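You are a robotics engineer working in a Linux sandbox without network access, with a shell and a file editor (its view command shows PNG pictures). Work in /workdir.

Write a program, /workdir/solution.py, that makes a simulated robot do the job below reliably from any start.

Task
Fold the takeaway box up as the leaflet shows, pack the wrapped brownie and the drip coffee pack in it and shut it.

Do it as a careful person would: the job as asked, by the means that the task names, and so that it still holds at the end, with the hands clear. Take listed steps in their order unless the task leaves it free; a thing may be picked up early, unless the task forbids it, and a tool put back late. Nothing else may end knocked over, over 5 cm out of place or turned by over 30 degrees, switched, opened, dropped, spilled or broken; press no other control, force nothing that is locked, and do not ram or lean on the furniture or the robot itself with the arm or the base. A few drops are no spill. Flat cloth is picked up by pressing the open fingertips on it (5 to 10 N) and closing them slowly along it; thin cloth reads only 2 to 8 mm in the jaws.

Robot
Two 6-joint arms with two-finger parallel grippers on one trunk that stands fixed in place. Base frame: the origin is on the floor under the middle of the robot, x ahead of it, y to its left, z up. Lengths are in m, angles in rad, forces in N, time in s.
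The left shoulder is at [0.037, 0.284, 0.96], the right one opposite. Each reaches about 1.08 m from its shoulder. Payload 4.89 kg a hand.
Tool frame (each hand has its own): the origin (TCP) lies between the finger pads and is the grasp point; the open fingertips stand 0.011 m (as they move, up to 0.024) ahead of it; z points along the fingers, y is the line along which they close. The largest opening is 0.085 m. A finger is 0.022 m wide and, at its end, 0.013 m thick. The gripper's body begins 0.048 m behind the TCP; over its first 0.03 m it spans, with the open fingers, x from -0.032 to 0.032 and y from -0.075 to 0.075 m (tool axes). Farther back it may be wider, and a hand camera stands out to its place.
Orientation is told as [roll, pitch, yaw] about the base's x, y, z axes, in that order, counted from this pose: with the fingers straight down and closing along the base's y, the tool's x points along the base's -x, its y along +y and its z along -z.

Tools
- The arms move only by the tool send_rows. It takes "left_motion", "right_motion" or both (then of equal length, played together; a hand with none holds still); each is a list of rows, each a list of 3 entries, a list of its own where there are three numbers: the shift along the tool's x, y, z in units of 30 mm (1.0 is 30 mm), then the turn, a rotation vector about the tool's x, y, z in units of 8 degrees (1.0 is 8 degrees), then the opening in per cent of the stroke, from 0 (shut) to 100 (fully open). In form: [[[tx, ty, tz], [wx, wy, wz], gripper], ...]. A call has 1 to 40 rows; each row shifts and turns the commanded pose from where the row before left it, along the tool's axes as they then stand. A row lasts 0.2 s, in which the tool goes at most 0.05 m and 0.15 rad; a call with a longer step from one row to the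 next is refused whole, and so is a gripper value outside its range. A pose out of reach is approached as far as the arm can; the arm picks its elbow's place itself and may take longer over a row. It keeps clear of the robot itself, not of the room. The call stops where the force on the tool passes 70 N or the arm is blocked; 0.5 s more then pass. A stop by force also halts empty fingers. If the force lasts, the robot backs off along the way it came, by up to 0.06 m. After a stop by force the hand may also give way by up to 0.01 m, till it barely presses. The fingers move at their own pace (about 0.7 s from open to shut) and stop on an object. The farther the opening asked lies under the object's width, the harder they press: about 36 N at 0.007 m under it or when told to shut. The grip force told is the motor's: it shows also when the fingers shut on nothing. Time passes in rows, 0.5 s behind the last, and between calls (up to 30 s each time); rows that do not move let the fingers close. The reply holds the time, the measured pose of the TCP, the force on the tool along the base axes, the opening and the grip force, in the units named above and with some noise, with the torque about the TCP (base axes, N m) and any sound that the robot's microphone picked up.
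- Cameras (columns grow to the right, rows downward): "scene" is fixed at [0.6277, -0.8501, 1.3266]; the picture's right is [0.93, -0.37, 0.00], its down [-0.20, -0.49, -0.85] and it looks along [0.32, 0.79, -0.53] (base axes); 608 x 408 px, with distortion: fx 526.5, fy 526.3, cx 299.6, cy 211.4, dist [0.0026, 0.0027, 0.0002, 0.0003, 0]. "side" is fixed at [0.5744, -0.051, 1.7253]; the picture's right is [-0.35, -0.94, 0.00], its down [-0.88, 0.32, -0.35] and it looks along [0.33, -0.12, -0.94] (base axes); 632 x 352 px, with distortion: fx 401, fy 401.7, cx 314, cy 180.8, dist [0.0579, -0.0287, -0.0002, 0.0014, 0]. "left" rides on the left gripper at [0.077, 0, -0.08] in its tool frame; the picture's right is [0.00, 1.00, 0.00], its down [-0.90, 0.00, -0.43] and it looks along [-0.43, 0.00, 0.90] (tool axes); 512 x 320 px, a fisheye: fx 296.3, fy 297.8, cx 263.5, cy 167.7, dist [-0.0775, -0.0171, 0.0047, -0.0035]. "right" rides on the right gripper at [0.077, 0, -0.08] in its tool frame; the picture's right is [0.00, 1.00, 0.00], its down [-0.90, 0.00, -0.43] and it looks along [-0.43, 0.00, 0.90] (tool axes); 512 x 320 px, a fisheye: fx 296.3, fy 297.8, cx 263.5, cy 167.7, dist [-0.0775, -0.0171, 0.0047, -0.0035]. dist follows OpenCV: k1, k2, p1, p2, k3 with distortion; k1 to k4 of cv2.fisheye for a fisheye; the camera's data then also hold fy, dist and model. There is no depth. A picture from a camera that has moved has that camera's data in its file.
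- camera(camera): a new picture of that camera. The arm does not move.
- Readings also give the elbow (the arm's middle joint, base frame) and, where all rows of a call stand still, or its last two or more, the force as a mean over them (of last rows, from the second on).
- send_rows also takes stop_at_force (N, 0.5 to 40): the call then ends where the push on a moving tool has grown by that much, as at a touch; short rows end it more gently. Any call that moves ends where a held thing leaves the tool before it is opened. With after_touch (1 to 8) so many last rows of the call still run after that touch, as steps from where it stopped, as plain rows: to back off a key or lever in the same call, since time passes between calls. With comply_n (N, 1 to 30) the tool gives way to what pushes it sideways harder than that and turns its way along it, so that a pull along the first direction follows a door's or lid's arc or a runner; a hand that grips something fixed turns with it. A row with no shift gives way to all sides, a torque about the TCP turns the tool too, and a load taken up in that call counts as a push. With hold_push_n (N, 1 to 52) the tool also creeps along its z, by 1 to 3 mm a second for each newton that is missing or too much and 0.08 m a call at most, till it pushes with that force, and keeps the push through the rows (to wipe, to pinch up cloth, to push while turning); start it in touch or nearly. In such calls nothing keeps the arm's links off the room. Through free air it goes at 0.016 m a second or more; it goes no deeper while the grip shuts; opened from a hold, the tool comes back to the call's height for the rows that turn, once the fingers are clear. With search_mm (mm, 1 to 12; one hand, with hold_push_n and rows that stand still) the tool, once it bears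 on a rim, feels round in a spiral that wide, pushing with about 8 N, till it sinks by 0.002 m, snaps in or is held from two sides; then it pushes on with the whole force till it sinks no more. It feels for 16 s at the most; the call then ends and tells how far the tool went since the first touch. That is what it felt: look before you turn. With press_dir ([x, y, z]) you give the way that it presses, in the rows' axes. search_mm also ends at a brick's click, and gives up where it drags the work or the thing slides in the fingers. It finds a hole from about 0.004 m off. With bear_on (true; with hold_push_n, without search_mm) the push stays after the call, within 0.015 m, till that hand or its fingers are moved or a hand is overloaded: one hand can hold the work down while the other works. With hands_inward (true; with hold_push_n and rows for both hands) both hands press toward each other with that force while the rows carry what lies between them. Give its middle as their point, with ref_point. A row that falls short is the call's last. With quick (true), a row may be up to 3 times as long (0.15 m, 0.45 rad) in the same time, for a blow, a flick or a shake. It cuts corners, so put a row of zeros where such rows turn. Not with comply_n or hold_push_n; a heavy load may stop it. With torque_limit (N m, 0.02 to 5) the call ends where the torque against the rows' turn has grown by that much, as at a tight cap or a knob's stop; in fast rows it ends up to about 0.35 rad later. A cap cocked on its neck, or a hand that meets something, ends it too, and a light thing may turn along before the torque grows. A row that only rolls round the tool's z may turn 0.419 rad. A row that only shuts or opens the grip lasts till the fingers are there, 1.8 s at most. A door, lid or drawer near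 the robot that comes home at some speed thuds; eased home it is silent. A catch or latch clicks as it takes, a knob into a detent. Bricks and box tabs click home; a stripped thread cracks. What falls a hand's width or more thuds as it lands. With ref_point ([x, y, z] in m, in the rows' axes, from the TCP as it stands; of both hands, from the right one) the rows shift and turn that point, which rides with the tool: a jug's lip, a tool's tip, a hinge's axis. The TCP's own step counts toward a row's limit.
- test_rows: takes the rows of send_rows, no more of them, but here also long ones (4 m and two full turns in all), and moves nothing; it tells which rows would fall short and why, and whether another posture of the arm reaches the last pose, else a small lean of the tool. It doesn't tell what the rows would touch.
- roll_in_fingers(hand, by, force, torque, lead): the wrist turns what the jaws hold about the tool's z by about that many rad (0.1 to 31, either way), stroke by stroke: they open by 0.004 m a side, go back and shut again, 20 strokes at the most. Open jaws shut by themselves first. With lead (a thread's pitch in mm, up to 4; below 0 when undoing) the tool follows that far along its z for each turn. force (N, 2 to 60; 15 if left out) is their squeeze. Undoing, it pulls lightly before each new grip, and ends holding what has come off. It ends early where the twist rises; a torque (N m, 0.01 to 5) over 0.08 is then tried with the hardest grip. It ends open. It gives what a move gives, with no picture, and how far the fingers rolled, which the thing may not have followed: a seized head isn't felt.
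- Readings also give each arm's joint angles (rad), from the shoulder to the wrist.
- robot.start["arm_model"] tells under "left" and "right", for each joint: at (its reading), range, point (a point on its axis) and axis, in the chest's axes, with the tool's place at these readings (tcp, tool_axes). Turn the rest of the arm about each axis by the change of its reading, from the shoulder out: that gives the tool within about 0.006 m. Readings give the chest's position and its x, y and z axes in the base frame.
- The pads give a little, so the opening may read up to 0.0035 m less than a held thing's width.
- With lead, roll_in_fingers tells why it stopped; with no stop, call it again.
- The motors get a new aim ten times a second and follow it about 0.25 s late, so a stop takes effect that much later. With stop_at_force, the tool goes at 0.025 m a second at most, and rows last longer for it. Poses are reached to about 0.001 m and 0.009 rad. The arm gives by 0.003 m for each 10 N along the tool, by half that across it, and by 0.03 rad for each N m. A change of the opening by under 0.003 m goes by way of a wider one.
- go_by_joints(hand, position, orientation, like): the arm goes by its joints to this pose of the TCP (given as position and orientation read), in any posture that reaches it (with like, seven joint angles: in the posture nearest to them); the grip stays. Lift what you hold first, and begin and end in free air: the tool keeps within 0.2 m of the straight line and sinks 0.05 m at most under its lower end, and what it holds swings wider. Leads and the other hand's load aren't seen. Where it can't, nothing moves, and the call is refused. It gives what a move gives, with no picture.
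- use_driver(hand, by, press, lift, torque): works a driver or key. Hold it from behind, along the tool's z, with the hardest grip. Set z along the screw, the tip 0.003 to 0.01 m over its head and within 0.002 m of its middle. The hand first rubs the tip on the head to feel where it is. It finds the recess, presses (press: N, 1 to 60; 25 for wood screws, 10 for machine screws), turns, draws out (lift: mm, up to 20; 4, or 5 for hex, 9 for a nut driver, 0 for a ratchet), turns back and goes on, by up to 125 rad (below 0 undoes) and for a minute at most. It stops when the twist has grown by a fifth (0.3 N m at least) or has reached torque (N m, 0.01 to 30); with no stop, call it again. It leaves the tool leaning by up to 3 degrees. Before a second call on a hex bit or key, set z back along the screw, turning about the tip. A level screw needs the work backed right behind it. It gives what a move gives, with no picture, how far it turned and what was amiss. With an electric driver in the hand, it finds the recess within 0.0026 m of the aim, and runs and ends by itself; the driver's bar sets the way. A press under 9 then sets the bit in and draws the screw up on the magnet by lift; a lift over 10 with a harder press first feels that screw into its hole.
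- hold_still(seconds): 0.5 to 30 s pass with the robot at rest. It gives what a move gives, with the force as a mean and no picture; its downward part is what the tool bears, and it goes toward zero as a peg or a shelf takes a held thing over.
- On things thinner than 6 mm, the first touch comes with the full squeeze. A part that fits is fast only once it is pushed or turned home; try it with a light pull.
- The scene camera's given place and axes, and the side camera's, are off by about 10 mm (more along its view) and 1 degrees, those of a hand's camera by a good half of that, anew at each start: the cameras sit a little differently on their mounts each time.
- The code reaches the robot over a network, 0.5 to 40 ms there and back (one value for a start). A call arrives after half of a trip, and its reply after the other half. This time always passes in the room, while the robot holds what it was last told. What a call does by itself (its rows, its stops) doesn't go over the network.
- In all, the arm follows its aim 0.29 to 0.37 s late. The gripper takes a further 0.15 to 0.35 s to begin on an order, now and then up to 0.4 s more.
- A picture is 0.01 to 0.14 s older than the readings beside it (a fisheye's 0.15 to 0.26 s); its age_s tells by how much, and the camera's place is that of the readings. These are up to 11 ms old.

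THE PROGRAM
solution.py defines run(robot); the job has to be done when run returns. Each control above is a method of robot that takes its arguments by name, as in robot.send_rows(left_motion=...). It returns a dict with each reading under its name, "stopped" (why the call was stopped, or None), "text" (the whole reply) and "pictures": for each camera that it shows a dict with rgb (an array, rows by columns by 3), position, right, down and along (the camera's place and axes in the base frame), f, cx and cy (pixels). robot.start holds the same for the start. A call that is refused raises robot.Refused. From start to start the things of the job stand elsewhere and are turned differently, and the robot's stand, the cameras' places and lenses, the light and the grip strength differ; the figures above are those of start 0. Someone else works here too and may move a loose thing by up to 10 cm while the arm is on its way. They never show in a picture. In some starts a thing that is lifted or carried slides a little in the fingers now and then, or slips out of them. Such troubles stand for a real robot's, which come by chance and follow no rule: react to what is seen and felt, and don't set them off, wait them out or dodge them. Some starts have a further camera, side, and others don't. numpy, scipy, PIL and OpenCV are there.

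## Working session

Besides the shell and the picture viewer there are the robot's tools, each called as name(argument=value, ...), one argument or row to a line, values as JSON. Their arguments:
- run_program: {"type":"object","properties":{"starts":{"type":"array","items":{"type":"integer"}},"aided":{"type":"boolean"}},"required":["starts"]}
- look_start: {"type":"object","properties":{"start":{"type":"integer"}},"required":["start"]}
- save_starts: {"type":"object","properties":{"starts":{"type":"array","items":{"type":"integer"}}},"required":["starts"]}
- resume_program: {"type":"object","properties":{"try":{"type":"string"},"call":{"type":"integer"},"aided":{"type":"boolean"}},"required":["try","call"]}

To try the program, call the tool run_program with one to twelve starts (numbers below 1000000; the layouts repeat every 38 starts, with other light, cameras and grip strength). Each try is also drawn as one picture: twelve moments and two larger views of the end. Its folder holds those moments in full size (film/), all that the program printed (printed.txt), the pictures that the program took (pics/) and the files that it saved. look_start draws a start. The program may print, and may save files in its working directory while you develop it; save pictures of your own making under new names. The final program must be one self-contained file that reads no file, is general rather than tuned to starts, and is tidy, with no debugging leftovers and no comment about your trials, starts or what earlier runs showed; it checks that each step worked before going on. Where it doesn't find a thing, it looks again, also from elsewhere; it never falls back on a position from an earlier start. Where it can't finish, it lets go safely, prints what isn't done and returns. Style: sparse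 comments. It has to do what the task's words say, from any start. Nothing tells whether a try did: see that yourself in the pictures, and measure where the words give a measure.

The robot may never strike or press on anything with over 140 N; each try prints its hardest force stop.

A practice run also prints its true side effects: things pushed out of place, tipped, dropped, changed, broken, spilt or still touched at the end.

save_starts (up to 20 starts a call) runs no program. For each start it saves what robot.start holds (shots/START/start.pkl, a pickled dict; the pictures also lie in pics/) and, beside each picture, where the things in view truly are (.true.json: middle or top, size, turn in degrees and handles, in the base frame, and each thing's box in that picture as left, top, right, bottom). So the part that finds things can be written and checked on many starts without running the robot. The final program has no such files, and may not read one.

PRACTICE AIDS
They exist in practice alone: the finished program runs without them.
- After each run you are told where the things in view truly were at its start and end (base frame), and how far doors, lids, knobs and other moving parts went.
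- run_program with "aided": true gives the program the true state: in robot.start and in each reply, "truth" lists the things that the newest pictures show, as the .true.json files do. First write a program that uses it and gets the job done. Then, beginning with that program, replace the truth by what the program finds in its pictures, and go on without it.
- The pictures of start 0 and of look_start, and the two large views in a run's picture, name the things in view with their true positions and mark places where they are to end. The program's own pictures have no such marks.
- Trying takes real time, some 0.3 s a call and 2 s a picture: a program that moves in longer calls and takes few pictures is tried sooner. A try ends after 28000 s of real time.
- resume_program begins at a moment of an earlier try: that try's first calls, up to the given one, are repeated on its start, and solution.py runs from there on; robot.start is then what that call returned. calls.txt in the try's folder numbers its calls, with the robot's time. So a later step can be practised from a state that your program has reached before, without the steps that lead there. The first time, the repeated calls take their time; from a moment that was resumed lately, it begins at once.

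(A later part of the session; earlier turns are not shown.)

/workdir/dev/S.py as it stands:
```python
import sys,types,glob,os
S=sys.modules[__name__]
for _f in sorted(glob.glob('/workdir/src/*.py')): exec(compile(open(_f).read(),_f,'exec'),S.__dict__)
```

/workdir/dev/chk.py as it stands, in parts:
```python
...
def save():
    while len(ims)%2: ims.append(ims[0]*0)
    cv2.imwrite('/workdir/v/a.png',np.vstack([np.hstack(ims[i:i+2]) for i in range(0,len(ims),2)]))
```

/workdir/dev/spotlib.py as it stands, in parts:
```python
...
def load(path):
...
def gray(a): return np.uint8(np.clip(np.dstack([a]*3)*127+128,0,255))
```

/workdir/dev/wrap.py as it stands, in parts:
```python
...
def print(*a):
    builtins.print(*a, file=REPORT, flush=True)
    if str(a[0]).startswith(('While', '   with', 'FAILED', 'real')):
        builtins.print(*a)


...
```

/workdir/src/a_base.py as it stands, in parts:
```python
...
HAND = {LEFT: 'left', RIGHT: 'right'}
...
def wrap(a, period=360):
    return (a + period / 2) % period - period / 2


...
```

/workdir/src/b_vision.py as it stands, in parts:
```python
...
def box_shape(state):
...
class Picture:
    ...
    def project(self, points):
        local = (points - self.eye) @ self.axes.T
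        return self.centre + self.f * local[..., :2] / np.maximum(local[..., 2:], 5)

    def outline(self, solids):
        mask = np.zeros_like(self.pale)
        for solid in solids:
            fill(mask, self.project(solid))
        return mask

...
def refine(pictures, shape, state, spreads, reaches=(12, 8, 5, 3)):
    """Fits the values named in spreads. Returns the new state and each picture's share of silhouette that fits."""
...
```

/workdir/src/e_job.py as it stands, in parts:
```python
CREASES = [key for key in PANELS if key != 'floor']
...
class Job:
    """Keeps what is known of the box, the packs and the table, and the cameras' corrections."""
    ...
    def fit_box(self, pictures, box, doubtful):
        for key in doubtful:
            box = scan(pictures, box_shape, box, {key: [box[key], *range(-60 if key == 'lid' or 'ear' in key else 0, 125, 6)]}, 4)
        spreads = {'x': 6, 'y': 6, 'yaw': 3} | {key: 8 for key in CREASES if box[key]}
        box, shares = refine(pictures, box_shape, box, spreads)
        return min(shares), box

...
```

```bash
cd /workdir && cat src/f_steps.py src/g_packs.py src/i_run.py
```

```text
def lift_edge(arms, s, edge, inward, force, angles):
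    """Lifts a flat panel by the friction of a fingertip's side pressed against its cut edge."""
    def go(a, press, step):
        arms.go(s, edge(a, press).shift(z=-0.8), step=step)
        return -arms.force(s) @ inward

    start = edge(0, -9).shift(z=6)
    arms.go(s, start.shift(z=110), start.shift(z=30))
    for _ in range(4):
        arms.arrive(s, start.shift(z=15), start)
        press, push = -1.5, go(0, -6, 5)
        while push < force - 1.5 and press < 14:
            press += 2.5
            push = go(0, press, 3)
        for a in (3, 8, 14, 20):
            press += np.clip((force - push) / 3, -1.5, 1.5)
            push = go(a, press, 8)
            if push < 2.5:
                break
        else:
            arms.go(s, *[edge(a, np.interp(a, (20, 60), (press, 3))) for a in angles], step=8)
            return
        arms.go(s, edge(a, -14))
    raise Failed('a panel could not be lifted')


def lift_lid(job, s):
    arms = job.arms
    if job.box['back'] + job.box['lid'] > 45:
        return

    def edge(a, press):
        return wing_edge(s, 0, a, press)

    def under(back, lid, press=0):
        return wing_edge(s, back, lid, press, 35, 12, 95)

    lift_edge(arms, s, edge, -U, 12, range(25, 51, 5))
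    arms.go(s, edge(40, 4), edge(30, 4), edge(25, 4).shift(u=14), under(0, 20, -12))
    arms.go(s, under(0, 20, 4), step=4)
    arms.go(s, *[under(*k, 3) for k in ((3, 28), (10, 35), (20, 42), (30, 48), (40, 53), (50, 58), (65, 65))], step=8)
    arms.go(s, under(50, 55), under(35, 40), under(30, 30).shift(15, -40, 15), under(30, 30).shift(15, -70, 60))


def raise_back(job, s):
    arms = job.arms
    back, slope = job.box['back'], job.box['back'] + job.box['lid']
    ready = lid_pinch(back, slope, 85, 0)
    arms.arrive(s, ready.shift(-20, -130, 20), ready.shift(v=-90))
    arms.go(s, ready, step=15)
    job.pinch(s, 1.5, 6, 'the lid')
    arms.go(s, *[lid_pinch(*k) for k in ((40, 70), (60, 80), (90, 88), (105, 85), (120, 80), (138, 75), (148, 72)) if k[0] > back], step=10)
    arms.go(s, *[lid_pinch(back, 72) for back in (156, 162, 168)], step=5)
    arms.dwell()
    arms.go(s, *[lid_pinch(*k) for k in ((150, 68), (135, 66), (120, 62), (100, 58), (75, 48))], step=10)
    free = lid_pinch(75, 48, 70, 0)
    arms.go(s, free, wait=3)
    arms.go(s, free.shift(-10, -90, 10), free.shift(-30, -130, 50))


def raise_front(job, s):
    arms = job.arms
    arms.go(s, front_edge(0).shift(-10, -90, 120))
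    if job.box['front'] < 35:
        lift_edge(arms, s, front_edge, U, 11, (25, 33, 40))
        arms.go(s, front_edge(30, 4), front_edge(20, 4).shift(u=-12), front_edge(15, -10, 20, 7))
        arms.go(s, *[front_edge(*k, 7) for k in ((15, 3, 20), (22, 3, 28), (30, 2, 36), (38, 2, 45))], step=5)
    else:
        arms.go(s, front_face(s, 35).shift(-20, 0, 60), front_face(s, 35).shift(u=-20))
    arms.go(s, *[front_face(s, a) for a in range(45, 151, 15)], step=10)
    arms.go(s, front_face(s, 160), front_face(s, 170), step=5)
    arms.dwell()
    arms.go(s, *[front_face(s, a) for a in (160, 140, 120, 100, 80, 70)], step=10)
    # The wall is left leaning outward, so that its ears will swing clear of the floor.
    arms.go(s, *[between_walls(s, *k) for k in ((-80, 75), (-12, 75), (-12, 47), (-46, 47), (-20, 50), (-20, 90))], step=12)


def fold_ear(job, k, s):
    arms = job.arms

    def face(a):
        return ear_face(k, s, a, np.interp(a, (100, 160), (90, 87)))

    start = face(-50).shift(u=9 * k)
    arms.go(s, start.shift(v=60 * s, z=60), start.shift(v=50 * s, z=35), start.shift(v=35 * s, z=6))
    arms.go(s, start)
    for part in ((-50, -38, -25, -12, 0), (15, 30, 45, 60), (75, 88), (105,)):
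        arms.go(s, *map(face, part), step=8)
    if not arms.go(s, *map(face, (120, 135, 150, 154)), step=5, stop_at_force=10):
        raise Failed('an ear jammed')
    arms.dwell()
    arms.go(s, *map(face, (135, 110, 90, 75)), face(75).shift(v=55 * s, z=30), step=12)


def fold_ears(job, s):
    for k in (-1, 1):
        fold_ear(job, k, s)


def square_walls(job, s):
    """Tips the front and back walls inward till their ears meet the floor, then eases them upright."""
    def under(back, lid, press=0):
        return wing_edge(s, back, lid, press, 35, 16)

    arms, start = job.arms, front_face(s, 60, 25)
    arms.go(s, start.shift(-10, 110 * s, 60), start.shift(-10, 110 * s, 30), start.shift(u=-10), start, front_face(s, 74, 25))
    arms.go(s, front_face(s, 84, 25), front_face(s, 97, 25), step=3, stop_at_force=4)
    arms.go(s, front_face(s, 75, 25), step=6)
    arms.go(s, start.shift(-10, 110 * s, 60), under(78, -45, -20).shift(v=70 * s), under(78, -45, -20))
    arms.go(s, under(78, -45), under(92, -45), under(92, -25), step=6)
    arms.go(s, under(88, -45, -10), under(88, -45, -15).shift(v=70 * s), step=12)
    arms.arrive(s, between_walls(s, 0, 100).shift(v=110 * s), between_walls(s, 0, 80), between_walls(s, 0, 54))
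    for u in (24, 32.5, -24, -31):
        arms.go(s, between_walls(s, u, 54), step=6)
    arms.go(s, between_walls(s, 0, 54), between_walls(s, 0, 90))


def raise_side(job, s):
    arms = job.arms
    if job.box['outer', s] + job.box['inner', s] < 25:
        lift_edge(arms, s, lambda a, press: side_edge(s, a, press), -s * V, 12, (25, 33, 40, 48, 54))
        arms.go(s, side_edge(s, 40, 1), side_edge(s, 25, -4))
    else:
        arms.go(s, side_flat(s, 0, 16).shift(v=10 * s, z=130))
    arms.go(s, side_flat(s, 0, 16).shift(v=10 * s))
    arms.go(s, *[side_flat(s, *k) for k in ((0, 16), (2, 22), (8, 28), (18, 34), (30, 40), (48, 42), (60, 42), (75, 40), (92, 38))], step=8)
    arms.dwell()
    arms.go(s, side_flat(s, 70, 30), side_flat(s, 50, 20), side_flat(s, 45, 15).shift(v=25 * s), side_flat(s, 45, 15).shift(v=45 * s, z=60))


def lock_side(job, s):
    arms = job.arms
    clicks = job.locks.setdefault(s, arms.clicks)
    start = side_face(s, 40, 0, 10, 8, 66, 0)
    arms.go(s, start.shift(v=70 * s, z=70), start.shift(v=70 * s, z=45), start.shift(v=30 * s, z=-5))

    def roll(*stages):
        arms.go(s, *[side_face(s, *k) for k in stages], step=6)

    roll((40, 0, 15, 8, 66, 0), (52, 0, 20, 8, 66, 0), (62, 0, 20, 8, 60, 0))
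    roll((72, 0, 20, 8, 52, 0), (82, 0, 20, 8, 44, 0), (88, 1, 22, 8, 38, 0))
    roll((88, 1, 22, 8, 38, 48), (88, 1, 22, 8, 38, 48))
    roll((90, 35, 28, 8, 36, 48), (90, 65, 30, 9, 30, 48))
    roll((90, 95, 32, 10, 20, 48), (90, 108, 36, 11, 16, 48))
    arms.dwell(5)
    roll((90, 88, 48, 20, 16, 48), (90, 80, 58, 32, 14, 48))
    for k in ((38, 25, 7), (28, 16, 2), (20, 11, 0)):
        arms.go(s, side_pinch(s, *k), step=5, wait=3)
    arms.go(s, side_pinch(s, 0, 11, 0), step=5)
    arms.grip(s, 0)
    for _ in range(4):
        if arms.gap(s) > 11.5:
            arms.go(s, side_pinch(s, 0, 12, 7).shift(v=2 * s), side_pinch(s, 0, 13, 7).shift(v=2 * s), step=2, wait=2)
        if arms.gap(s) > 11.5:
            arms.go(s, side_pinch(s, 0, 11, 0), step=2, wait=2)
    job.pinch(s, 7.5, 14, 'the doubled side wall')
    while arms.clicks == clicks and arms.force(s)[2] < 50 and arms.pose(s).height() > 4:
        arms.go(s, arms.aim(s).shift(z=-4), step=2)
    arms.go(s, arms.pose(s).opened(0), step=5)
    arms.grip(s, 30, 3)
    arms.go(s, arms.aim(s).shift(z=75))
    if arms.clicks == clicks:
        raise Failed('the side wall did not click home')


def fold_flap(job, s):
    arms = job.arms
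    ready = flap_pinch(s, job.box['back'] + job.box['lid'], job.box['flap'], 70)
    arms.go(s, ready.shift(-30, 110 * s, 20), ready.shift(v=60 * s))
    arms.go(s, ready, step=12)
    job.pinch(s, 1.5, 6, 'the flap')
    arms.go(s, *[flap_pinch(s, 47, a) for a in range(10, 101, 10) if a > job.box['flap']], step=10)
    arms.dwell(5)
    arms.go(s, flap_pinch(s, 47, 85), flap_pinch(s, 47, 70), flap_pinch(s, 42, 55))
    arms.grip(s, 45, 3)
    arms.go(s, arms.aim(s).shift(v=75 * s))


def fold_wing(job, s):
    arms = job.arms
    if job.box['wing', s] < 35:
        ready = wing_pinch(s, job.box['back'] + job.box['lid'], max(job.box['wing', s], WING_LEAD), 55)
        arms.go(s, ready.shift(-30, 100 * s, 20), ready.shift(v=55 * s))
        arms.go(s, ready, step=12)
        job.pinch(s, 1.5, 6, 'the wing')
        arms.go(s, *[wing_pinch(s, 44, a) for a in range(20, 91, 10)], step=10)
        arms.dwell(4)
        arms.go(s, *[wing_pinch(s, 44, a) for a in (78, 64, 51)])
        arms.grip(s, 36, 3)
        arms.go(s, arms.aim(s).back(45), wing_pinch(s, 44, 30, 45).back(50).shift(v=15 * s))
    arms.go(s, wing_face(s, 44, 28).back(30))
    arms.go(s, *[wing_face(s, 44, a) for a in (33, 48, 62, 75, 90, 105, 120)], step=8)
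    arms.go(s, *[wing_face(s, 44, a, None) for a in (135, 147, 160)], step=5, wait=3)
    arms.dwell()
    arms.go(s, wing_face(s, 34, 160, None), step=5)
    arms.go(s, wing_face(s, 40, 135), wing_face(s, 42, 110), wing_face(s, 42, 80), wing_face(s, 42, 80).back(50), step=8)


def swing_lid(job, s):
    arms, start = job.arms, lid_back(s, 34).shift(u=12)
    arms.go(s, start.shift(-40, 150 * s, 60), start.shift(v=110 * s, z=20), start)
    arms.go(s, *[lid_back(s, a) for a in (40, 52, 65, 78, 91, 105, 120, 135, 150, 160, 168)], step=10)
    arms.dwell()
    arms.go(s, lid_back(s, 150), lid_back(s, 130), lid_back(s, 120).shift(z=25), step=10)


def tuck_flap(job, s):
    arms, slope = job.arms, job.box['back'] + job.box['lid']
    u, _, z = LID_HINGE + LID * way(slope) + FLAP * way(slope + job.box['flap'])
    start = flap_tip(s, u - 14, z - 15, 24)
    arms.arrive(s, start.shift(-25, 80 * s, 60), start.shift(-20, 0, 40), start)
    arms.go(s, *[flap_tip(s, u + a * (-38 - u), z - 15 + b * (79 - z), tilt)
                 for a, b, tilt in ((0, 0, 24), (0.27, 0.48, 20), (0.62, 0.83, 12), (1, 1, 2))], step=5)
    arms.bear(s, 15)
    arms.lift(-s)
    arms.go(-s, lid_top(-s, 10, 125).shift(v=-55 * s), lid_top(-s, 10, 125))
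    arms.go(-s, *[lid_top(-s, *k) for k in ((10, 100), (8, 90), (6, 82), (4, 76))], step=4)
    arms.lift(s, 8)
    arms.go(s, arms.aim(s).shift(-25, 0, 4), arms.aim(s).shift(-25, 90 * s, 50))
    arms.go(-s, *[lid_top(-s, *k) for k in ((0, 70), (-3, 66), (-6, 63), (-8, 60), (-8, 58))], step=4)
    arms.dwell()
    arms.lift(-s, 25)
    arms.go(-s, hold_rim(-s).pose.shift(v=-30 * s, z=42))


def square_box(job, s):
    arms = job.arms
    arms.go(s, back_face(s, 70).shift(v=60 * s, z=70), back_face(s, 70).shift(z=30), back_face(s, 70))
    for u in (54, 49, 46, 44.5, 43):
        arms.go(s, back_face(s, u), step=4)
        if arms.force(s)[0] > 4.5:
            break
    arms.dwell(4)
    arms.go(s, back_face(s, 62), step=5)
    arms.go(s, back_face(s, 62).shift(z=60))
    arms.lift(-s)
    job.park(-s)


def on_board(job, name):
    """A pack's middle and the direction of its length, in the box's frame."""
    item, arms = job.items[name], job.arms
    return arms.axes.T @ (placing(item)[1] - arms.origin), item['yaw'] - job.box['yaw']


def pack_corners(name, middle, yaw):
    return middle + item_shape({'x': 0, 'y': 0, 'z': 0, 'yaw': yaw, 'size': SIZES[name]})[0][:4]


def nearer_hand(job, name):
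    return LEFT if (placing(job.items[name])[1] - job.arms.origin) @ heading(job.table['yaw'] + 90) > 0 else RIGHT


def item_grip(name, middle, along):
    """The hand leans back along the pack, so that the pack's far end hangs low under an upright hand."""
    tilt = GRIP_TILTS[name]
    R = frame(along * sin(tilt) - Z * cos(tilt), np.cross(Z, along))
    return tip_at(middle + 3 * along, R, 47).at_height(2).opened(75)


def item_place(s, z, gap):
    return tip_at((0, 0, z), lean(spin=-90 * s), 47).opened(gap)


def best_grip(job, s, name, middle, yaw):
    shoulder = job.arms.axes.T @ (SHOULDER * (1, s, 1) - job.arms.origin)
    grips = [item_grip(name, middle, along) for along in (heading(yaw), -heading(yaw)) if along @ unit(middle - shoulder) > -0.3]
    return min(grips, key=lambda grip: job.strain(s, grip.shift(z=45)) + np.linalg.norm(grip.p - shoulder) / 500)


def best_shove(job, s, name, fault):
    """The start and end of a push along the board after which fault(middle, yaw) is least."""
    (middle, yaw), (axes, origin), options = on_board(job, name), placing(job.table), []
    yaw_of_table = job.table['yaw'] - job.box['yaw']
    for bearing, distance in product(range(0, 360, 20), (30, 55, 80, 110)):
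        push = heading(bearing + yaw_of_table)
        goal = middle + distance * push
        depth, across, _ = ((job.arms.origin + pack_corners(name, goal, yaw) @ job.arms.axes.T - origin) @ axes).T
        cost = fault(goal, yaw) + distance / 100 + max(30 - depth.min(), depth.max() - 415, np.abs(across).max() - 365, 0) / 5
        rear = ((pack_corners(name, middle, yaw) - middle) @ push).min()
        for tilt in (0, 20, 40):
            R = turn(Z, wrap(bearing, 180) + yaw_of_table) @ lean(-tilt)
            start = tip_at(middle + (rear - 21 - tilt / 4) * push, R, 30).at_height(5)
            end = start.shift(*(distance + 10) * push)
            nearness = max(190 - abs(start.p[1]), 0) / 10 * (start.p[0] < 200)
            options.append((cost + nearness + tilt / 100 + job.strain(s, start.shift(z=45)) + job.strain(s, end), start, end))
    return min(options, key=lambda option: option[0])[1:]


def shove(job, s, name, fault):
    arms = job.arms
    job.clear_hands()
    job.seek(s, name)
    start, end = best_shove(job, s, name, fault)
    job.park(-s, start, end)
    arms.arrive(s, start.shift(z=100), start.shift(z=24))
    if not arms.touch(s, 5):
        arms.go(s, end, step=5, stop_at_force=6)
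    arms.go(s, arms.aim(s).shift(*6 * unit(start.p - end.p)), arms.aim(s).shift(z=100))
    job.seek(s, name)


def take(job, s, name):
    """Closes the fingers no farther than it takes to hold the pack, for the brownie dents."""
    arms, grip = job.arms, best_grip(job, s, name, *on_board(job, name))
    arms.go(s, grip.shift(z=25))
    if arms.go(s, grip, step=5, stop_at_force=4) or arms.pose(s).height() < 6:
        for gap in GRIP_GAPS[name] - vec(0, 3.2, 6.4):
            arms.grip(s, gap, 7)
            if arms.gripping(s):
                del job.items[name]
                return s
    raise Failed(f'the {name} was missed')


def pick(job, name):
    """Returns the hand that has the pack."""
    def stayed():
        return np.linalg.norm(placing(job.items[name])[1] - before) < 12

    arms, confirmed = job.arms, False
    for _ in range(6):
        s = nearer_hand(job, name)
        before, grip = placing(job.items[name])[1], best_grip(job, s, name, *on_board(job, name))
        if job.strain(s, grip.shift(z=25)) > 1:
            shove(job, s, name, lambda middle, yaw: 3 * job.strain(s, best_grip(job, s, name, middle, yaw).shift(z=45)))
            continue
        job.park(-s, grip, item_place(s, 130, 0))
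        arms.arrive(s, *[grip.shift(z=100)] * int(np.linalg.norm(arms.aim(s).p - grip.p) > 90), grip.shift(z=40), wait=1)
        if not (job.spot(name, [job.picture(HAND[s])], before, 160) or confirmed):
            arms.go(s, grip.shift(z=100))
            confirmed = job.seek(s, name) and stayed()
        elif stayed():
            return take(job, s, name)
    raise Failed(f'the {name} could not be picked up')


def packed(job, s, name):
    """Whether the pack's colour shows on the box's floor."""
    arms = job.arms
    arms.go(s, item_place(s, 143, 30), wait=2)
    picture = job.picture(HAND[s])
    job.look(s)
    job.park(s)
    floor = arms.origin + vec(*product(range(-36, 37, 2), range(-70, 71, 2), [25])) @ arms.axes.T
    hue = sample(picture.green / picture.red, picture.project(floor)[None])
    return np.mean(hue > 1.15 if name == 'coffee' else hue < 0.88 * min(np.median(hue), 1)) > 0.05


def pack(job, name):
    arms = job.arms
    if name not in job.items and packed(job, RIGHT, name):
        return
    first = nearer_hand(job, name) if name in job.items else LEFT
    if not (job.seek(first, name) or job.seek(-first, name)):
        raise Failed(f'the {name} was not found')
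    s = pick(job, name)
    held, arms.carrying = arms.aim(s), s
    beside, over = item_place(s, 60, held.gap).shift(-28, 185 * s), item_place(s, CARRY_HEIGHTS[name], held.gap)
    half_way = Pose((held.p + beside.p) / 2, lean(), held.gap).at_height(55)
    path = [held.shift(z=35), half_way, beside, over.shift(-28, 155 * s), over.shift(u=-28), over]
    arms.arrive(s, *path, step=25)
    if not arms.go(s, item_place(s, 38, held.gap), step=4, stop_at_force=2.5) and arms.pose(s).height() > 70:
        arms.go(s, *reversed(path), step=25)
        raise Failed(f'the {name} did not go into the box')
    arms.carrying = None
    arms.grip(s, SIZES[name][1] + 4, 5)
    arms.go(s, arms.aim(s).shift(z=6), step=6)
    arms.grip(s, 30)
    if not packed(job, s, name):
        raise Failed(f'the {name} is not in the box')


class Step(NamedTuple):
    """s is the working hand, folds maps creases to their angle and tolerance afterwards,
    hold is what the other hand does meanwhile, and poses are those that are hardest to reach."""
    words: str
    action: object
    s: int
    folds: dict = {}
    hold: Hold = None
    poses: tuple = ()


def both(*key, angle, tolerance):
    return {(*key, s): (angle, tolerance) for s in HAND}


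def ear_step(s):
    starts = [ear_face(k, s, -50).shift(9 * k, v * s, z) for k in (1, -1) for v, z in ((60, 60), (35, 0))]
    ends = [ear_face(k, s, 154) for k in (1, -1)]
    return Step(f'fold the {HAND[s]} ears', fold_ears, s, {('ear', k, s): (90, 25) for k in (1, -1)} | {'front': (85, 16)}, hold_side(-s), starts + ends)


def side_steps(s, hold):
    return (Step(f'raise the {HAND[s]} side', raise_side, s, {('outer', s): (50, 18), ('top', s): (5, 40), ('inner', s): (20, 40)},
                 hold, (side_flat(s, 92, 38), side_edge(s, 0).shift(z=120))),
            Step(f'lock the {HAND[s]} side', lock_side, s, {('outer', s): (90, 10), ('top', s): (82, None), ('inner', s): (98, None)},
                 hold, (*[side_face(s, 40, 0, 10, 8, 66, 0).shift(0, v * s, z) for v, z in ((70, 70), (30, -5))], side_pinch(s, 28, 16, 2))))


def wing_step(s):
    return Step(f'fold the {HAND[s]} wing', fold_wing, s, {'lid': (-52, 25), ('wing', s): (95, 15)},
                hold_wall(-s), (wing_face(s, 44, 28).back(30), wing_face(s, 34, 160, None), wing_pinch(s, 44, 90),
                                wing_pinch(s, 35, WING_LEAD), wing_pinch(s, 44, WING_LEAD).shift(-30, 100 * s, 20)))


def free_tray(job, s):
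    station(job, CLOSING)
    job.clear_hands()


FOLDING = (
    Step('lift the lid', lift_lid, RIGHT, {'back': (22, 20), 'lid': (40, 18)},
         HOLD_FRONT, (wing_edge(RIGHT, 0, 0, -9).shift(z=30), wing_edge(RIGHT, 30, 30, 0, 35).shift(15, -70, 60))),
    Step('raise the back wall', raise_back, RIGHT, {'back': (80, 18), 'lid': (-40, 25)} | both('ear', 1, angle=-40, tolerance=None),
         HOLD_FRONT, (lid_pinch(20, 60).shift(-20, -130, 20), lid_pinch(75, 48), lid_pinch(75, 48).shift(-10, -90, 10))),
    Step('raise the front wall', raise_front, RIGHT, {'front': (85, 18)} | both('ear', -1, angle=-40, tolerance=None),
         HOLD_REAR, (front_edge(0).shift(z=30), front_edge(40), between_walls(RIGHT, -12, 75))),
    ear_step(LEFT), ear_step(RIGHT),
    Step('square the walls', square_walls, RIGHT, {'front': (90, 10), 'back': (90, 10)}, hold_side(LEFT),
         (*[wing_edge(RIGHT, 78, -45, -20, 35, 16).shift(v=v) for v in (0, -70)],
          front_face(RIGHT, 60, 25).shift(u=-10), front_face(RIGHT, 60, 25).shift(-10, -110, 60), between_walls(RIGHT, 0, 80))),
    *side_steps(RIGHT, hold_side(LEFT)), *side_steps(LEFT, hold_wall(RIGHT)),
    Step('fold the flap', fold_flap, LEFT, {'lid': (-50, 25), 'flap': (56, None)}, hold_wall(RIGHT),
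         (flap_pinch(LEFT, 45, 0), flap_pinch(LEFT, 47, 0).shift(v=60))),
    wing_step(LEFT), wing_step(RIGHT))
PACKING = (
    Step('set the tray ready', free_tray, RIGHT),
    Step('pack the coffee', lambda job, s: pack(job, 'coffee'), RIGHT),
    Step('pack the brownie', lambda job, s: pack(job, 'brownie'), LEFT))
CLOSING = (
    Step('swing the lid over', swing_lid, RIGHT, {'back': (88, 12), 'lid': (45, 25), 'flap': (56, 25)}, hold_rim(LEFT),
         [lid_back(RIGHT, 34).shift(12, v, 20) for v in (0, -110)]),
    Step('tuck the flap in', tuck_flap, RIGHT, {'back': (86, 10), 'lid': (94, 12), 'flap': (85, 15)} | both('wing', angle=93, tolerance=15),
         hold_rim(LEFT), (flap_tip(RIGHT, -50, 90, 24),)),
    Step('square the box', square_box, RIGHT, {'back': (90, 5), 'lid': (90, 10), 'flap': (88, 15)},
         hold_rim(LEFT), (back_face(RIGHT, 70).shift(z=50),)))
STEPS = (Step('find the blank', lambda job, s: job.survey(), RIGHT), *FOLDING, *PACKING, *CLOSING)


def do_step(job, index, again):
    step = STEPS[index]
    if again and job.box:
        job.look(step.s, {key: job.box[key] for key in step.folds})
    if step.hold:
        prepare(job, [later for later in STEPS[index:] if later.hold])
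    step.action(job, step.s)
    if step.folds:
        job.confirm(step.s, step.folds)


def attempt(job, index):
    for count in range(4):
        try:
            do_step(job, index, count > 0)
            return True
        except (Failed, job.robot.Refused) as trouble:
            print(f'While trying to {STEPS[index].words}: {trouble}')
            job.withdraw()
    return False


def run(robot):
    job = Job(robot)
    for index in range(len(STEPS)):
        if not attempt(job, index):
            print('Not done: ' + ', '.join(step.words for step in STEPS[index:]))
            return
    job.withdraw()
    print('The box is folded, packed and shut.')
```

```bash
cd /workdir && cat dev/wrap.py && cat dev/spotlib.py && cat dev/tspot.py && cat runs/078_start9/report.txt | head -60; ls runs/078_start9
```

```text
# ---- development wrapper ----
import pickle, time, traceback
NAMES = {'front wall': 'front', 'back wall': 'back', 'lid': 'lid', 'tuck flap': 'flap'}
for _s, _n in HAND.items():
    NAMES.update({f'{_n} front ear': ('ear', -1, _s), f'{_n} back ear': ('ear', 1, _s), f'{_n} outer wall': ('outer', _s), f'{_n} wall top': ('top', _s), f'{_n} inner wall': ('inner', _s), f'{_n} lid wing': ('wing', _s)})


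import builtins
REPORT = open('report.txt', 'w')


def print(*a):
    builtins.print(*a, file=REPORT, flush=True)
    if str(a[0]).startswith(('While', '   with', 'FAILED', 'real')):
        builtins.print(*a)


def short(k):
    return k if isinstance(k, str) else (k[0][0] + ('F' if k[1] < 0 else 'B') * (len(k) == 3) + 'RL'[k[-1] > 0])


class Spy:
    def __init__(self, robot, calls):
        self.r, self.start, self.calls, self.truth, self.fresh, self.last, self.log = robot, robot.start, calls, {}, {}, robot.start, open('log.txt', 'w')
        self.job, self.shots = None, []
        self.note(robot.start)

    def note(self, rep):
        self.fresh = {}
        for t in rep.get('truth') or []:
            n = t['name'].replace('takeaway box ', '')
            self.fresh[NAMES.get(n, n)] = t
        self.truth.update(self.fresh)

    def __getattr__(self, name):
        if name == 'Refused':
            return self.r.Refused

        def call(**kw):
            rep = getattr(self.r, name)(**kw)
            self.calls += 1
            self.note(rep)
            if name == 'camera':
                self.shots.append((self.calls, kw['camera'], rep['pictures'][kw['camera']], {s: tuple(self.job.arms.measured(s)) for s in HAND}))
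                return rep
            self.last = rep
            a = self.job.arms; keep = a.last; a.last = rep
            ex = [l for l in rep['text'].split('\n') if 'heard' in l or 'short by' in l]
            import sys
            f = sys._getframe(1); where = []
            while f:
                if f.f_code.co_name not in ('move', 'go', 'arrive', 'call', 'run', '<module>', '<lambda>') and f.f_globals is globals(): where.append(f'{f.f_code.co_name}:{f.f_lineno}')
                f = f.f_back
            self.log.write(f"{self.calls} t={rep['clock']:.0f} {'<'.join(where[:3])} " + ' '.join(
                f"{HAND[s][0]}{'*' * (HAND[s] + '_motion' in kw)} p={np.round(a.pose(s).p).astype(int).tolist()} h={a.pose(s).height():.1f} g={a.gap(s):.1f}/{rep[HAND[s] + '_grasp_force']:.1f} F={np.round(a.force(s)).astype(int).tolist()}".replace(', ', ',') for s in HAND)
                + ' ' + ','.join(f"{short(k)}={t['now']:.0f}" for k, t in self.fresh.items() if abs(t.get('now', 0)) > 1) + f" {rep['stopped'] or ''} {' '.join(ex)[:150]}\n")
            self.log.flush()
            a.last = keep
            return rep
        return call


def box_error(spy, box):
    t = spy.truth.get('takeaway box')
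    if not t:
        return None
    d = turn(Z, box['yaw']).T @ (placing(box)[1] - 1000 * vec(*t['centre']) + 1.5 * Z)
    return vec(d[0], d[1], box['z'] + spy.job.level - 748, wrap(box['yaw'] - t['yaw'] - 90))


def report(job, tag):
    spy, box = job.robot, job.box
    e = box_error(spy, box)
    its = ' '.join(f"{n[:3]}{np.round([i['x'] - 1e3 * t['centre'][0], i['y'] - 1e3 * t['centre'][1], wrap(i['yaw'] - t['yaw'], 180)]).astype(int).tolist()}" for n, i in job.items.items() for k, t in spy.fresh.items() if isinstance(k, str) and n in k)
    print(f"#{spy.calls} t={spy.last['clock']:.0f} {tag} at {box['x']:.0f},{box['y']:.0f},{box['yaw']:.0f} err", None if e is None else np.round(e, 1).tolist(), its,
          ' '.join(f"{short(k)}={box[k]:.0f}/{'%.0f' % spy.fresh[k]['now'] if k in spy.fresh else '?'}" for k in CREASES if box[k] or k in spy.fresh and abs(spy.fresh[k]['now']) > 4).replace(', ', ','))


class DevJob(Job):
    def fit_box(self, pictures, box, doubtful):
        r = super().fit_box(pictures, box, doubtful)
        spy = self.robot
        shots = [(n, c, {k: v for k, v in d.items() if k != 'rgb'}, h) for n, c, d, h in spy.shots[-len(pictures):]]
        pickle.dump(dict(shots=shots, mounts=self.mounts, guess=box, doubtful=doubtful, fit=r, truth=spy.truth, fresh=list(spy.fresh), table=self.table, items=self.items), open(f'look_{spy.calls:04d}.pkl', 'wb'))
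        self.share = max(self.share, r[0]) if getattr(self, 'share_at', None) == spy.calls else r[0]
        self.share_at = spy.calls
        return r

    def look(self, s, *a, **k):
        r = super().look(s, *a, **k)
        report(self, f'look {self.share:.2f}')
        return r

    def spot(self, name, pictures, centre, radius):
        spy = self.robot
        shots = [(n, c, {k: v for k, v in d.items() if k != 'rgb'}, h) for n, c, d, h in spy.shots[-len(pictures):]]
        r = super().spot(name, pictures, centre, radius)
        pickle.dump(dict(shots=shots, mounts=self.mounts, box=self.box, name=name, centre=centre, radius=radius, ok=r, item=self.items.get(name), truth=spy.truth, fresh=list(spy.fresh)), open(f'spot_{spy.calls:04d}_{name}.pkl', 'wb'))
        import sys
        if sys._getframe(1).f_code.co_name != 'look':
            t = [t for k, t in spy.truth.items() if isinstance(k, str) and name in k]
            i = self.items.get(name)
            print(f'#{spy.calls} spot {name} by {sys._getframe(1).f_code.co_name}: {r}', np.round([i['x'] - 1e3 * t[0]['centre'][0], i['y'] - 1e3 * t[0]['centre'][1], wrap(i['yaw'] - t[0]['yaw'], 180)]).astype(int).tolist() if t and i else '')
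        return r

    def withdraw(self):
        import sys
        err = sys.exc_info()[1]
        print('   withdraw at call', self.robot.calls, [f'{f.name}:{f.lineno}' for f in traceback.extract_tb(err.__traceback__)][2:] if err else '')
        self.robot.camera(camera='scene')
        self.fails = getattr(self, 'fails', 0) + 1
        if self.fails > 5:
            raise RuntimeError('too many')
        super().withdraw()

    def survey(self):
        try:
            super().survey()
        finally:
            pickle.dump(dict(shots=[(n, c, {k: v for k, v in d.items() if k != 'rgb'}, h) for n, c, d, h in self.robot.shots], truth=self.robot.truth), open('survey.pkl', 'wb'))
        report(self, 'survey')
        print('table', {k: round(float(v)) for k, v in self.table.items()}, 'mounts', np.round(list(self.mounts.values()), 1).tolist(), list(self.items))


def traced(f):
    def g(job, *a):
        print(f'#{job.robot.calls} {f.__name__}', np.round(a[0][[0, -1]]).astype(int).tolist() if f.__name__ == 'carry' else a[:2])
        return f(job, *a)
    return g


carry, shove = traced(carry), traced(shove)


def plain(x):
    if isinstance(x, Pose):
        return ('Pose', x.p.tolist(), x.R.tolist(), float(x.gap))
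    if isinstance(x, tuple):
        return tuple(map(plain, x))
    if isinstance(x, dict):
        return {k: plain(v) for k, v in x.items()}
    return round(float(x), 3) if isinstance(x, (float, np.floating, np.integer)) else x


def run(robot):
    spy = Spy(robot, RESUME['calls'] if RESUME else 0)
    job = spy.job = DevJob(spy)
    t0 = time.time()
    if RESUME:
        job.__dict__.update(RESUME['job'])
        job.settle(job.box)
        job.arms.bearing = RESUME['bearing']
        for s in HAND:
            job.arms.aims[s] = job.arms.aims[s].opened(RESUME['gaps'][s])
    if 'experiment' in globals():
        return experiment(job, spy)
    try:
        for i in range(RESUME['step'] if RESUME else 0, min(LAST + 1, len(STEPS))):
            what = STEPS[i].words
            state = dict(calls=spy.calls, step=i, job={k: plain(v) for k, v in job.__dict__.items() if k not in ('robot', 'arms', 'share', 'share_at')}, bearing=job.arms.bearing, gaps={s: float(job.arms.aims[s].gap) for s in HAND})
            open(f'state_{i:02d}.txt', 'w').write(repr(state))
            print(f'== {i} {what} (call {spy.calls})')
            if not attempt(job, i):
                raise Failed('gave up')
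        state = dict(calls=spy.calls, step=i + 1, job={k: plain(v) for k, v in job.__dict__.items() if k not in ('robot', 'arms', 'share', 'share_at')}, bearing=job.arms.bearing, gaps={s: float(job.arms.aims[s].gap) for s in HAND})
        open(f'state_{i + 1:02d}.txt', 'w').write(repr(state))
    except Exception as err:
        print('FAILED at call', spy.calls, repr(err)[:300], [f'{f.name}:{f.lineno}' for f in traceback.extract_tb(err.__traceback__)][1:])
        spy.camera(camera='scene')
    print('real', round(time.time() - t0), 'sim', spy.last['clock'])
import sys,glob,pickle,json,os; sys.path[:0]=['/workdir','/workdir/dev']
import S,tools
from S import *
def load(path):
    d=pickle.load(open(path,'rb')); run=os.path.dirname(path); files={}
    for f in glob.glob(run+'/pics/*.json'):
        if 'true' not in f:
            j=json.load(open(f)); files[(os.path.basename(f).split('_')[1][:-5],)+tuple(np.round(j['position'],3)),int(os.path.basename(f).split('_')[0])]=f
    d['pictures']=[]; d['files']=[]
    for n,c,data,h in d['shots']:
        cands=[(np.linalg.norm(vec(*k[1:])-data['position']),abs(i-n*1.15),f) for (k,i),f in files.items() if k[0]==c and i>=n]
        good=[x for x in cands if x[0]<0.002]
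        f=min(good,key=lambda x:x[1])[2].replace('.json','.png')
        data=dict(data,rgb=np.array(tools.Image.open(f).convert('RGB')))
        d['pictures'].append(S.Picture(c,data,d['mounts'],{s:Pose(*p) for s,p in h.items()})); d['files'].append(f); d['pictures'][-1].raw=data['rgb']
    return d
def true_item(d):
    t=[t for k,t in d['truth'].items() if isinstance(k,str) and d['name'] in k]
    return dict(x=t[0]['centre'][0]*1e3,y=t[0]['centre'][1]*1e3,z=748,yaw=t[0]['yaw'],size=SIZES[d['name']]) if t else None
def gray(a): return np.uint8(np.clip(np.dstack([a]*3)*127+128,0,255))
import sys; sys.path[:0]=['/workdir/dev']
from spotlib import *
_s,_r=S.search,S.refine; info={}
def search(*a): r=_s(*a); info['score']=round(float(r[0]),2); return r
def refine(*a): r=_r(*a); info['share']=round(max(r[1]),2); return r
S.search,S.refine=search,refine
for f in sorted(sum((glob.glob(g) for g in sys.argv[1:]),[])):
    d=load(f); j=Job.__new__(Job); j.box=d['box']; j.items={}; info.clear()
    ok=j.spot(d['name'],d['pictures'],d['centre'],d['radius']); t=true_item(d); i=j.items.get(d['name'])
    vis=[round(float(np.mean(sample(p.known,p.project(item_shape(t)[0])[None]))),1) for p in d['pictures']] if t else None
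    print(f[5:-4],d['ok'],ok,info,np.round([i['x']-t['x'],i['y']-t['y'],wrap(i['yaw']-t['yaw'],180)]).astype(int).tolist() if i and t else '', 'vis',max(vis) if vis else '')
== 0 find the blank (call 0)
#12 spot coffee by survey: True [0, 1, 0]
#12 spot brownie by survey: True [-3, 0, 0]
#12 t=23 survey at 742,62,1 err [-0.7, -0.4, 1.7, 0.0] cof[0, 1, 0] bro[-3, 0, 0] 
table {'x': 612, 'y': 62, 'z': 750, 'yaw': 0} mounts [5.6, 0.7, -1.8, 0.6, -0.0, 0.1, -0.1, -2.2, 1.5, -8.4, -0.6, -0.3, 0.4, -0.1] ['coffee', 'brownie']
== 1 lift the lid (call 12)
#12 carry [[742, 62, 1], [682, 62, -2]]
#19 t=42 look 0.86 at 743,62,1 err [-0.2, -0.3, 1.7, 0.0] cof[0, 1, 0] bro[-2, 0, -1] 
#34 t=63 look 0.64 at 682,61,-2 err [-0.3, 0.4, 1.7, -0.0] cof[0, 1, 0] bro[-3, 1, -2] 
#41 t=76 look 0.66 at 682,61,-2 err [0.1, -0.4, 1.7, -0.0] cof[0, 1, 0] bro[-3, 0, -3] 
#59 t=105 look 0.62 at 680,61,-2 err [-0.9, -0.1, 0.0, 0.6] cof[0, 1, 0] bro[-3, 0, -3] back=22/22 lid=38/39
== 2 raise the back wall (call 59)
#71 t=140 look 0.65 at 682,60,-3 err [0.8, -0.0, 0.0, 0.4] cof[0, 1, 0] bro[-3, 0, -3] back=83/80 lid=-46/-43 eBL=-40/-44 eBR=-40/-44
== 3 raise the front wall (call 71)
#81 t=155 look 0.51 at 680,61,-2 err [0.2, -0.8, 0.0, 0.6] cof[0, 1, 0] bro[-3, 0, -3] back=83/80 lid=-46/-43 eBL=-40/-44 eBR=-40/-44
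While trying to raise the front wall: the box was not recognised
   withdraw at call 107 ['confirm:803', 'look:1599', 'look:798']
#115 t=217 look 0.58 at 678,62,-2 err [0.4, -0.3, 0.1, 0.0] cof[0, 1, 0] bro[-3, 0, -3] front=0/78 back=83/80 lid=-46/-43 eFL=41/-40 eBL=-40/? eFR=-40/-38 eBR=-40/-44
#122 t=230 look 0.47 at 679,61,-2 err [0.9, -0.6, 0.1, -0.1] cof[0, 1, 0] bro[-3, 0, -3] front=0/78 back=83/80 lid=-46/-43 eFL=41/-40 eBL=-40/-44 eFR=-40/? eBR=-40/-44
While trying to raise the front wall: a panel could not be lifted
   withdraw at call 172 ['raise_front:969', 'lift_edge:928']
#182 t=294 look 0.56 at 676,62,-2 err [-0.4, 0.3, -0.0, 0.3] cof[0, 1, 0] bro[-3, 0, -3] front=22/78 back=83/80 lid=-46/-43 eFL=45/-40 eBL=-40/? eFR=-49/-38 eBR=-40/-44
#190 t=308 look 0.53 at 676,62,-2 err [0.3, -0.3, -0.0, 0.2] cof[0, 1, 0] bro[-3, 0, -3] front=22/78 back=83/80 lid=-46/-43 eFL=45/-40 eBL=-40/-44 eFR=-49/? eBR=-40/-44
While trying to raise the front wall: a panel could not be lifted
   withdraw at call 240 ['raise_front:969', 'lift_edge:928']
#250 t=373 look 0.56 at 673,62,-1 err [-0.5, -0.8, -0.0, 0.6] cof[0, 1, 0] bro[-3, 0, -3] front=22/78 back=83/80 lid=-46/-43 eFL=47/-40 eBL=-40/? eFR=-56/-38 eBR=-40/-43
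#250 carry [[673, 62, -1], [694, 62, 4]]
#257 t=384 look 0.54 at 673,63,-2 err [-1.0, 0.0, -0.0, 0.5] cof[0, 1, 0] bro[-3, 0, -3] front=22/? back=83/? lid=-46/? eFL=47/-40 eBL=-40/-44 eFR=-56/-38 eBR=-40/-43
#271 t=405 look 0.56 at 693,61,4 err [-0.9, 0.4, -0.0, 0.4] cof[0, 1, 0] bro[-3, 0, -3] front=22/? back=83/? lid=-46/? eFL=47/-40 eBL=-40/-44 eFR=-56/-38 eBR=-40/-43
#278 t=419 look 0.56 at 694,60,5 err [-0.0, -0.6, -0.0, 0.5] cof[0, 1, 0] bro[-3, 0, -3] front=22/78 back=83/80 lid=-46/-44 eFL=47/-40 eBL=-40/-44 eFR=-56/? eBR=-40/-43
While trying to raise the front wall: a panel could not be lifted
   withdraw at call 328 ['raise_front:969', 'lift_edge:928']
FAILED at call 336 Failed('gave up') []
real 871 sim 479.8
calls.txt
film
film.png
log.txt
look_0019.pkl
look_0034.pkl
look_0041.pkl
look_0059.pkl
look_0071.pkl
look_0081.pkl
look_0103.pkl
look_0105.pkl
look_0107.pkl
look_0115.pkl
look_0122.pkl
look_0182.pkl
look_0190.pkl
look_0250.pkl
look_0257.pkl
look_0271.pkl
look_0278.pkl
pics
printed.txt
report.txt
solution.py
spot_0012_brownie.pkl
spot_0012_coffee.pkl
spot_0019_brownie.pkl
spot_0019_coffee.pkl
spot_0034_brownie.pkl
spot_0034_coffee.pkl
spot_0041_brownie.pkl
spot_0041_coffee.pkl
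spot_0059_brownie.pkl
spot_0059_coffee.pkl
spot_0071_brownie.pkl
spot_0071_coffee.pkl
spot_0081_brownie.pkl
spot_0081_coffee.pkl
spot_0115_brownie.pkl
spot_0115_coffee.pkl
spot_0122_brownie.pkl
spot_0122_coffee.pkl
spot_0182_brownie.pkl
spot_0182_coffee.pkl
spot_0190_brownie.pkl
spot_0190_coffee.pkl
spot_0250_brownie.pkl
spot_0250_coffee.pkl
spot_0257_brownie.pkl
spot_0257_coffee.pkl
spot_0271_brownie.pkl
spot_0271_coffee.pkl
spot_0278_brownie.pkl
spot_0278_coffee.pkl
state_00.txt
state_01.txt
state_02.txt
state_03.txt
survey.pkl
```

```bash
cd /workdir && cat dev/S.py; ls dev; cat > dev/vlook.py <<'E'
import sys; sys.path[:0]=['/workdir/dev']
from spotlib import *
def true_box(d):
    t=d['truth']['takeaway box']
    b=dict(x=t['centre'][0]*1e3,y=t['centre'][1]*1e3,z=d['guess']['z'],yaw=wrap(t['yaw']+90))
    for k in CREASES: b[k]=d['truth'][k]['now'] if k in d['truth'] else 0
    return b
def draw(p,b,col):
    return [(cv2.convexHull(np.int32(p.project(s))),col) for s in box_shape(b)]
if __name__=='__main__':
    d=load(sys.argv[1]); tb=true_box(d)
    print('fit',round(d['fit'][0],2),{k:(round(d['guess'][k]),round(d['fit'][1][k]),round(tb[k])) for k in tb if d['fit'][1][k] or abs(tb[k])>2})
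    print('true share',refine(d['pictures'],box_shape,tb,{'x':6,'y':6,'yaw':3}|{k:8 for k in CREASES if d['guess'][k]})[1])
    print('fit shares',refine(d['pictures'],box_shape,d['fit'][1],{'x':6,'y':6,'yaw':3}|{k:8 for k in CREASES if d['guess'][k]})[1])
    rows=[]
    for p in d['pictures']:
        g=gray(p.pale)
        for h,c in draw(p,d['fit'][1],(255,0,0)): cv2.polylines(g,[h],True,c,1)
        raw=cv2.resize(p.raw,(g.shape[1],g.shape[0]))
        rows.append(np.hstack([raw,g]))
    tools.Image.fromarray(np.vstack(rows)).save('/workdir/v.png')
E
python3 dev/vlook.py runs/078_start9/look_0107.pkl
```

```text
import sys,types,glob,os
S=sys.modules[__name__]
for _f in sorted(glob.glob('/workdir/src/*.py')): exec(compile(open(_f).read(),_f,'exec'),S.__dict__)
S.py
chk.py
col.py
col2.py
dry.py
e1.py
e10.py
e11.py
e12.py
e13.py
e14.py
e15.py
e16.py
e17.py
e18.py
e19.py
e2.py
e20.py
e21.py
e22.py
e23.py
e24.py
e25.py
e3.py
e4.py
e5.py
e6.py
e7.py
e8.py
e9.py
foot.py
g_run_old.py
job.py
land.py
lib0.py
lib1.py
low.py
mock.py
model.py
packs_old.py
plan.py
scan.py
scan2.py
scan3.py
scan4.py
scan5.py
scan6.py
scan7.py
scan8.pkl
scan8.py
spotlib.py
src_069b
src_070
t1.py
t2.py
tspot.py
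wrap.py
x1.py
x2.py
x3.py
x4.py
x5.py
fit 0.05 {'x': (568, 563, 682), 'y': (-35, -42, 61), 'z': (750, 750, 750), 'yaw': (-2, 0, -2), 'front': (85, 36, 78), 'back': (83, 80, 80), 'lid': (-46, -44, -43), ('ear', -1, 1): (-40, -40, -40), ('ear', 1, 1): (-40, -42, -44), ('ear', -1, -1): (-40, -40, -38), ('ear', 1, -1): (-40, -62, -44)}
true share [np.float64(0.7853107344632768), np.float64(0.8472222222222222), np.float64(0.7014925373134329)]
fit shares [np.float64(0.17277486910994763), np.float64(0.09292035398230089), np.float64(0.041176470588235294)]
```

```bash
cd /workdir && python3 dev/vlook.py runs/078_start9/look_0103.pkl; python3 - <<'E'
import sys; sys.path[:0]=['/workdir/dev']
from vlook import *
for n in (103,105,107):
    d=load(f'runs/078_start9/look_{n:04d}.pkl'); tb=true_box(d)
    j=Job.__new__(Job)
    g=tb|{'front':85,'back':83,'lid':-46}|{('ear',k,s):-40 for k in(1,-1) for s in HAND}|{'x':680,'y':61,'yaw':-2}
    for k in CREASES:
        if k not in ('front','back','lid') and 'ear' not in k: g[k]=0
    sh,b=j.fit_box(d['pictures'],g,{'front':85})
    print(n,sh,{k:round(v) for k,v in b.items() if v})
    for a in range(0,125,6):
        s=box_shape(g|{'front':a}); print(a,round(sum(np.vdot(p.outline(s),p.pale) for p in d['pictures'])),end='; ')
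    print()
E
```

```text
fit 0.3 {'x': (568, 557, 682), 'y': (-19, -29, 61), 'z': (750, 750, 750), 'yaw': (-2, 3, -2), 'front': (85, 85, 78), 'back': (83, 89, 80), 'lid': (-46, -43, -43), ('ear', -1, 1): (-40, -40, -40), ('ear', 1, 1): (-40, -40, -44), ('ear', -1, -1): (-40, -40, -38), ('ear', 1, -1): (-40, -54, -44)}
true share [np.float64(0.7967032967032966)]
fit shares [np.float64(0.287292817679558)]
103 0.4425287356321839 {'x': 681, 'y': 61, 'z': 750, 'yaw': -2, 'front': 3, 'back': 84, 'lid': -49, ('ear', -1, 1): -40, ('ear', 1, 1): -40, ('ear', -1, -1): -40, ('ear', 1, -1): -41}
0 39060; 6 39114; 12 39038; 18 38860; 24 38567; 30 38116; 36 37583; 42 36942; 48 36141; 54 35409; 60 35556; 66 36142; 72 36867; 78 37595; 84 37707; 90 37550; 96 37314; 102 37137; 108 37127; 114 37043; 120 36961; 
105 0.44571428571428573 {'x': 681, 'y': 61, 'z': 750, 'yaw': -2, 'front': 16, 'back': 84, 'lid': -48, ('ear', -1, 1): -42, ('ear', 1, 1): -40, ('ear', -1, -1): -60, ('ear', 1, -1): -41}
0 62460; 6 62472; 12 62266; 18 61890; 24 61288; 30 60465; 36 59492; 42 58375; 48 57476; 54 57117; 60 57740; 66 58874; 72 60188; 78 61123; 84 61333; 90 61107; 96 60842; 102 60640; 108 60595; 114 60461; 120 60318; 
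107 0.4277456647398844 {'x': 681, 'y': 61, 'z': 750, 'yaw': -2, 'front': 15, 'back': 81, 'lid': -44, ('ear', -1, 1): -40, ('ear', 1, 1): -40, ('ear', -1, -1): -61, ('ear', 1, -1): -41}
0 93672; 6 93852; 12 93775; 18 93471; 24 92906; 30 92051; 36 90967; 42 89662; 48 88526; 54 87813; 60 88074; 66 88737; 72 89547; 78 90035; 84 89883; 90 89020; 96 88214; 102 87794; 108 87538; 114 87246; 120 86994; 
```

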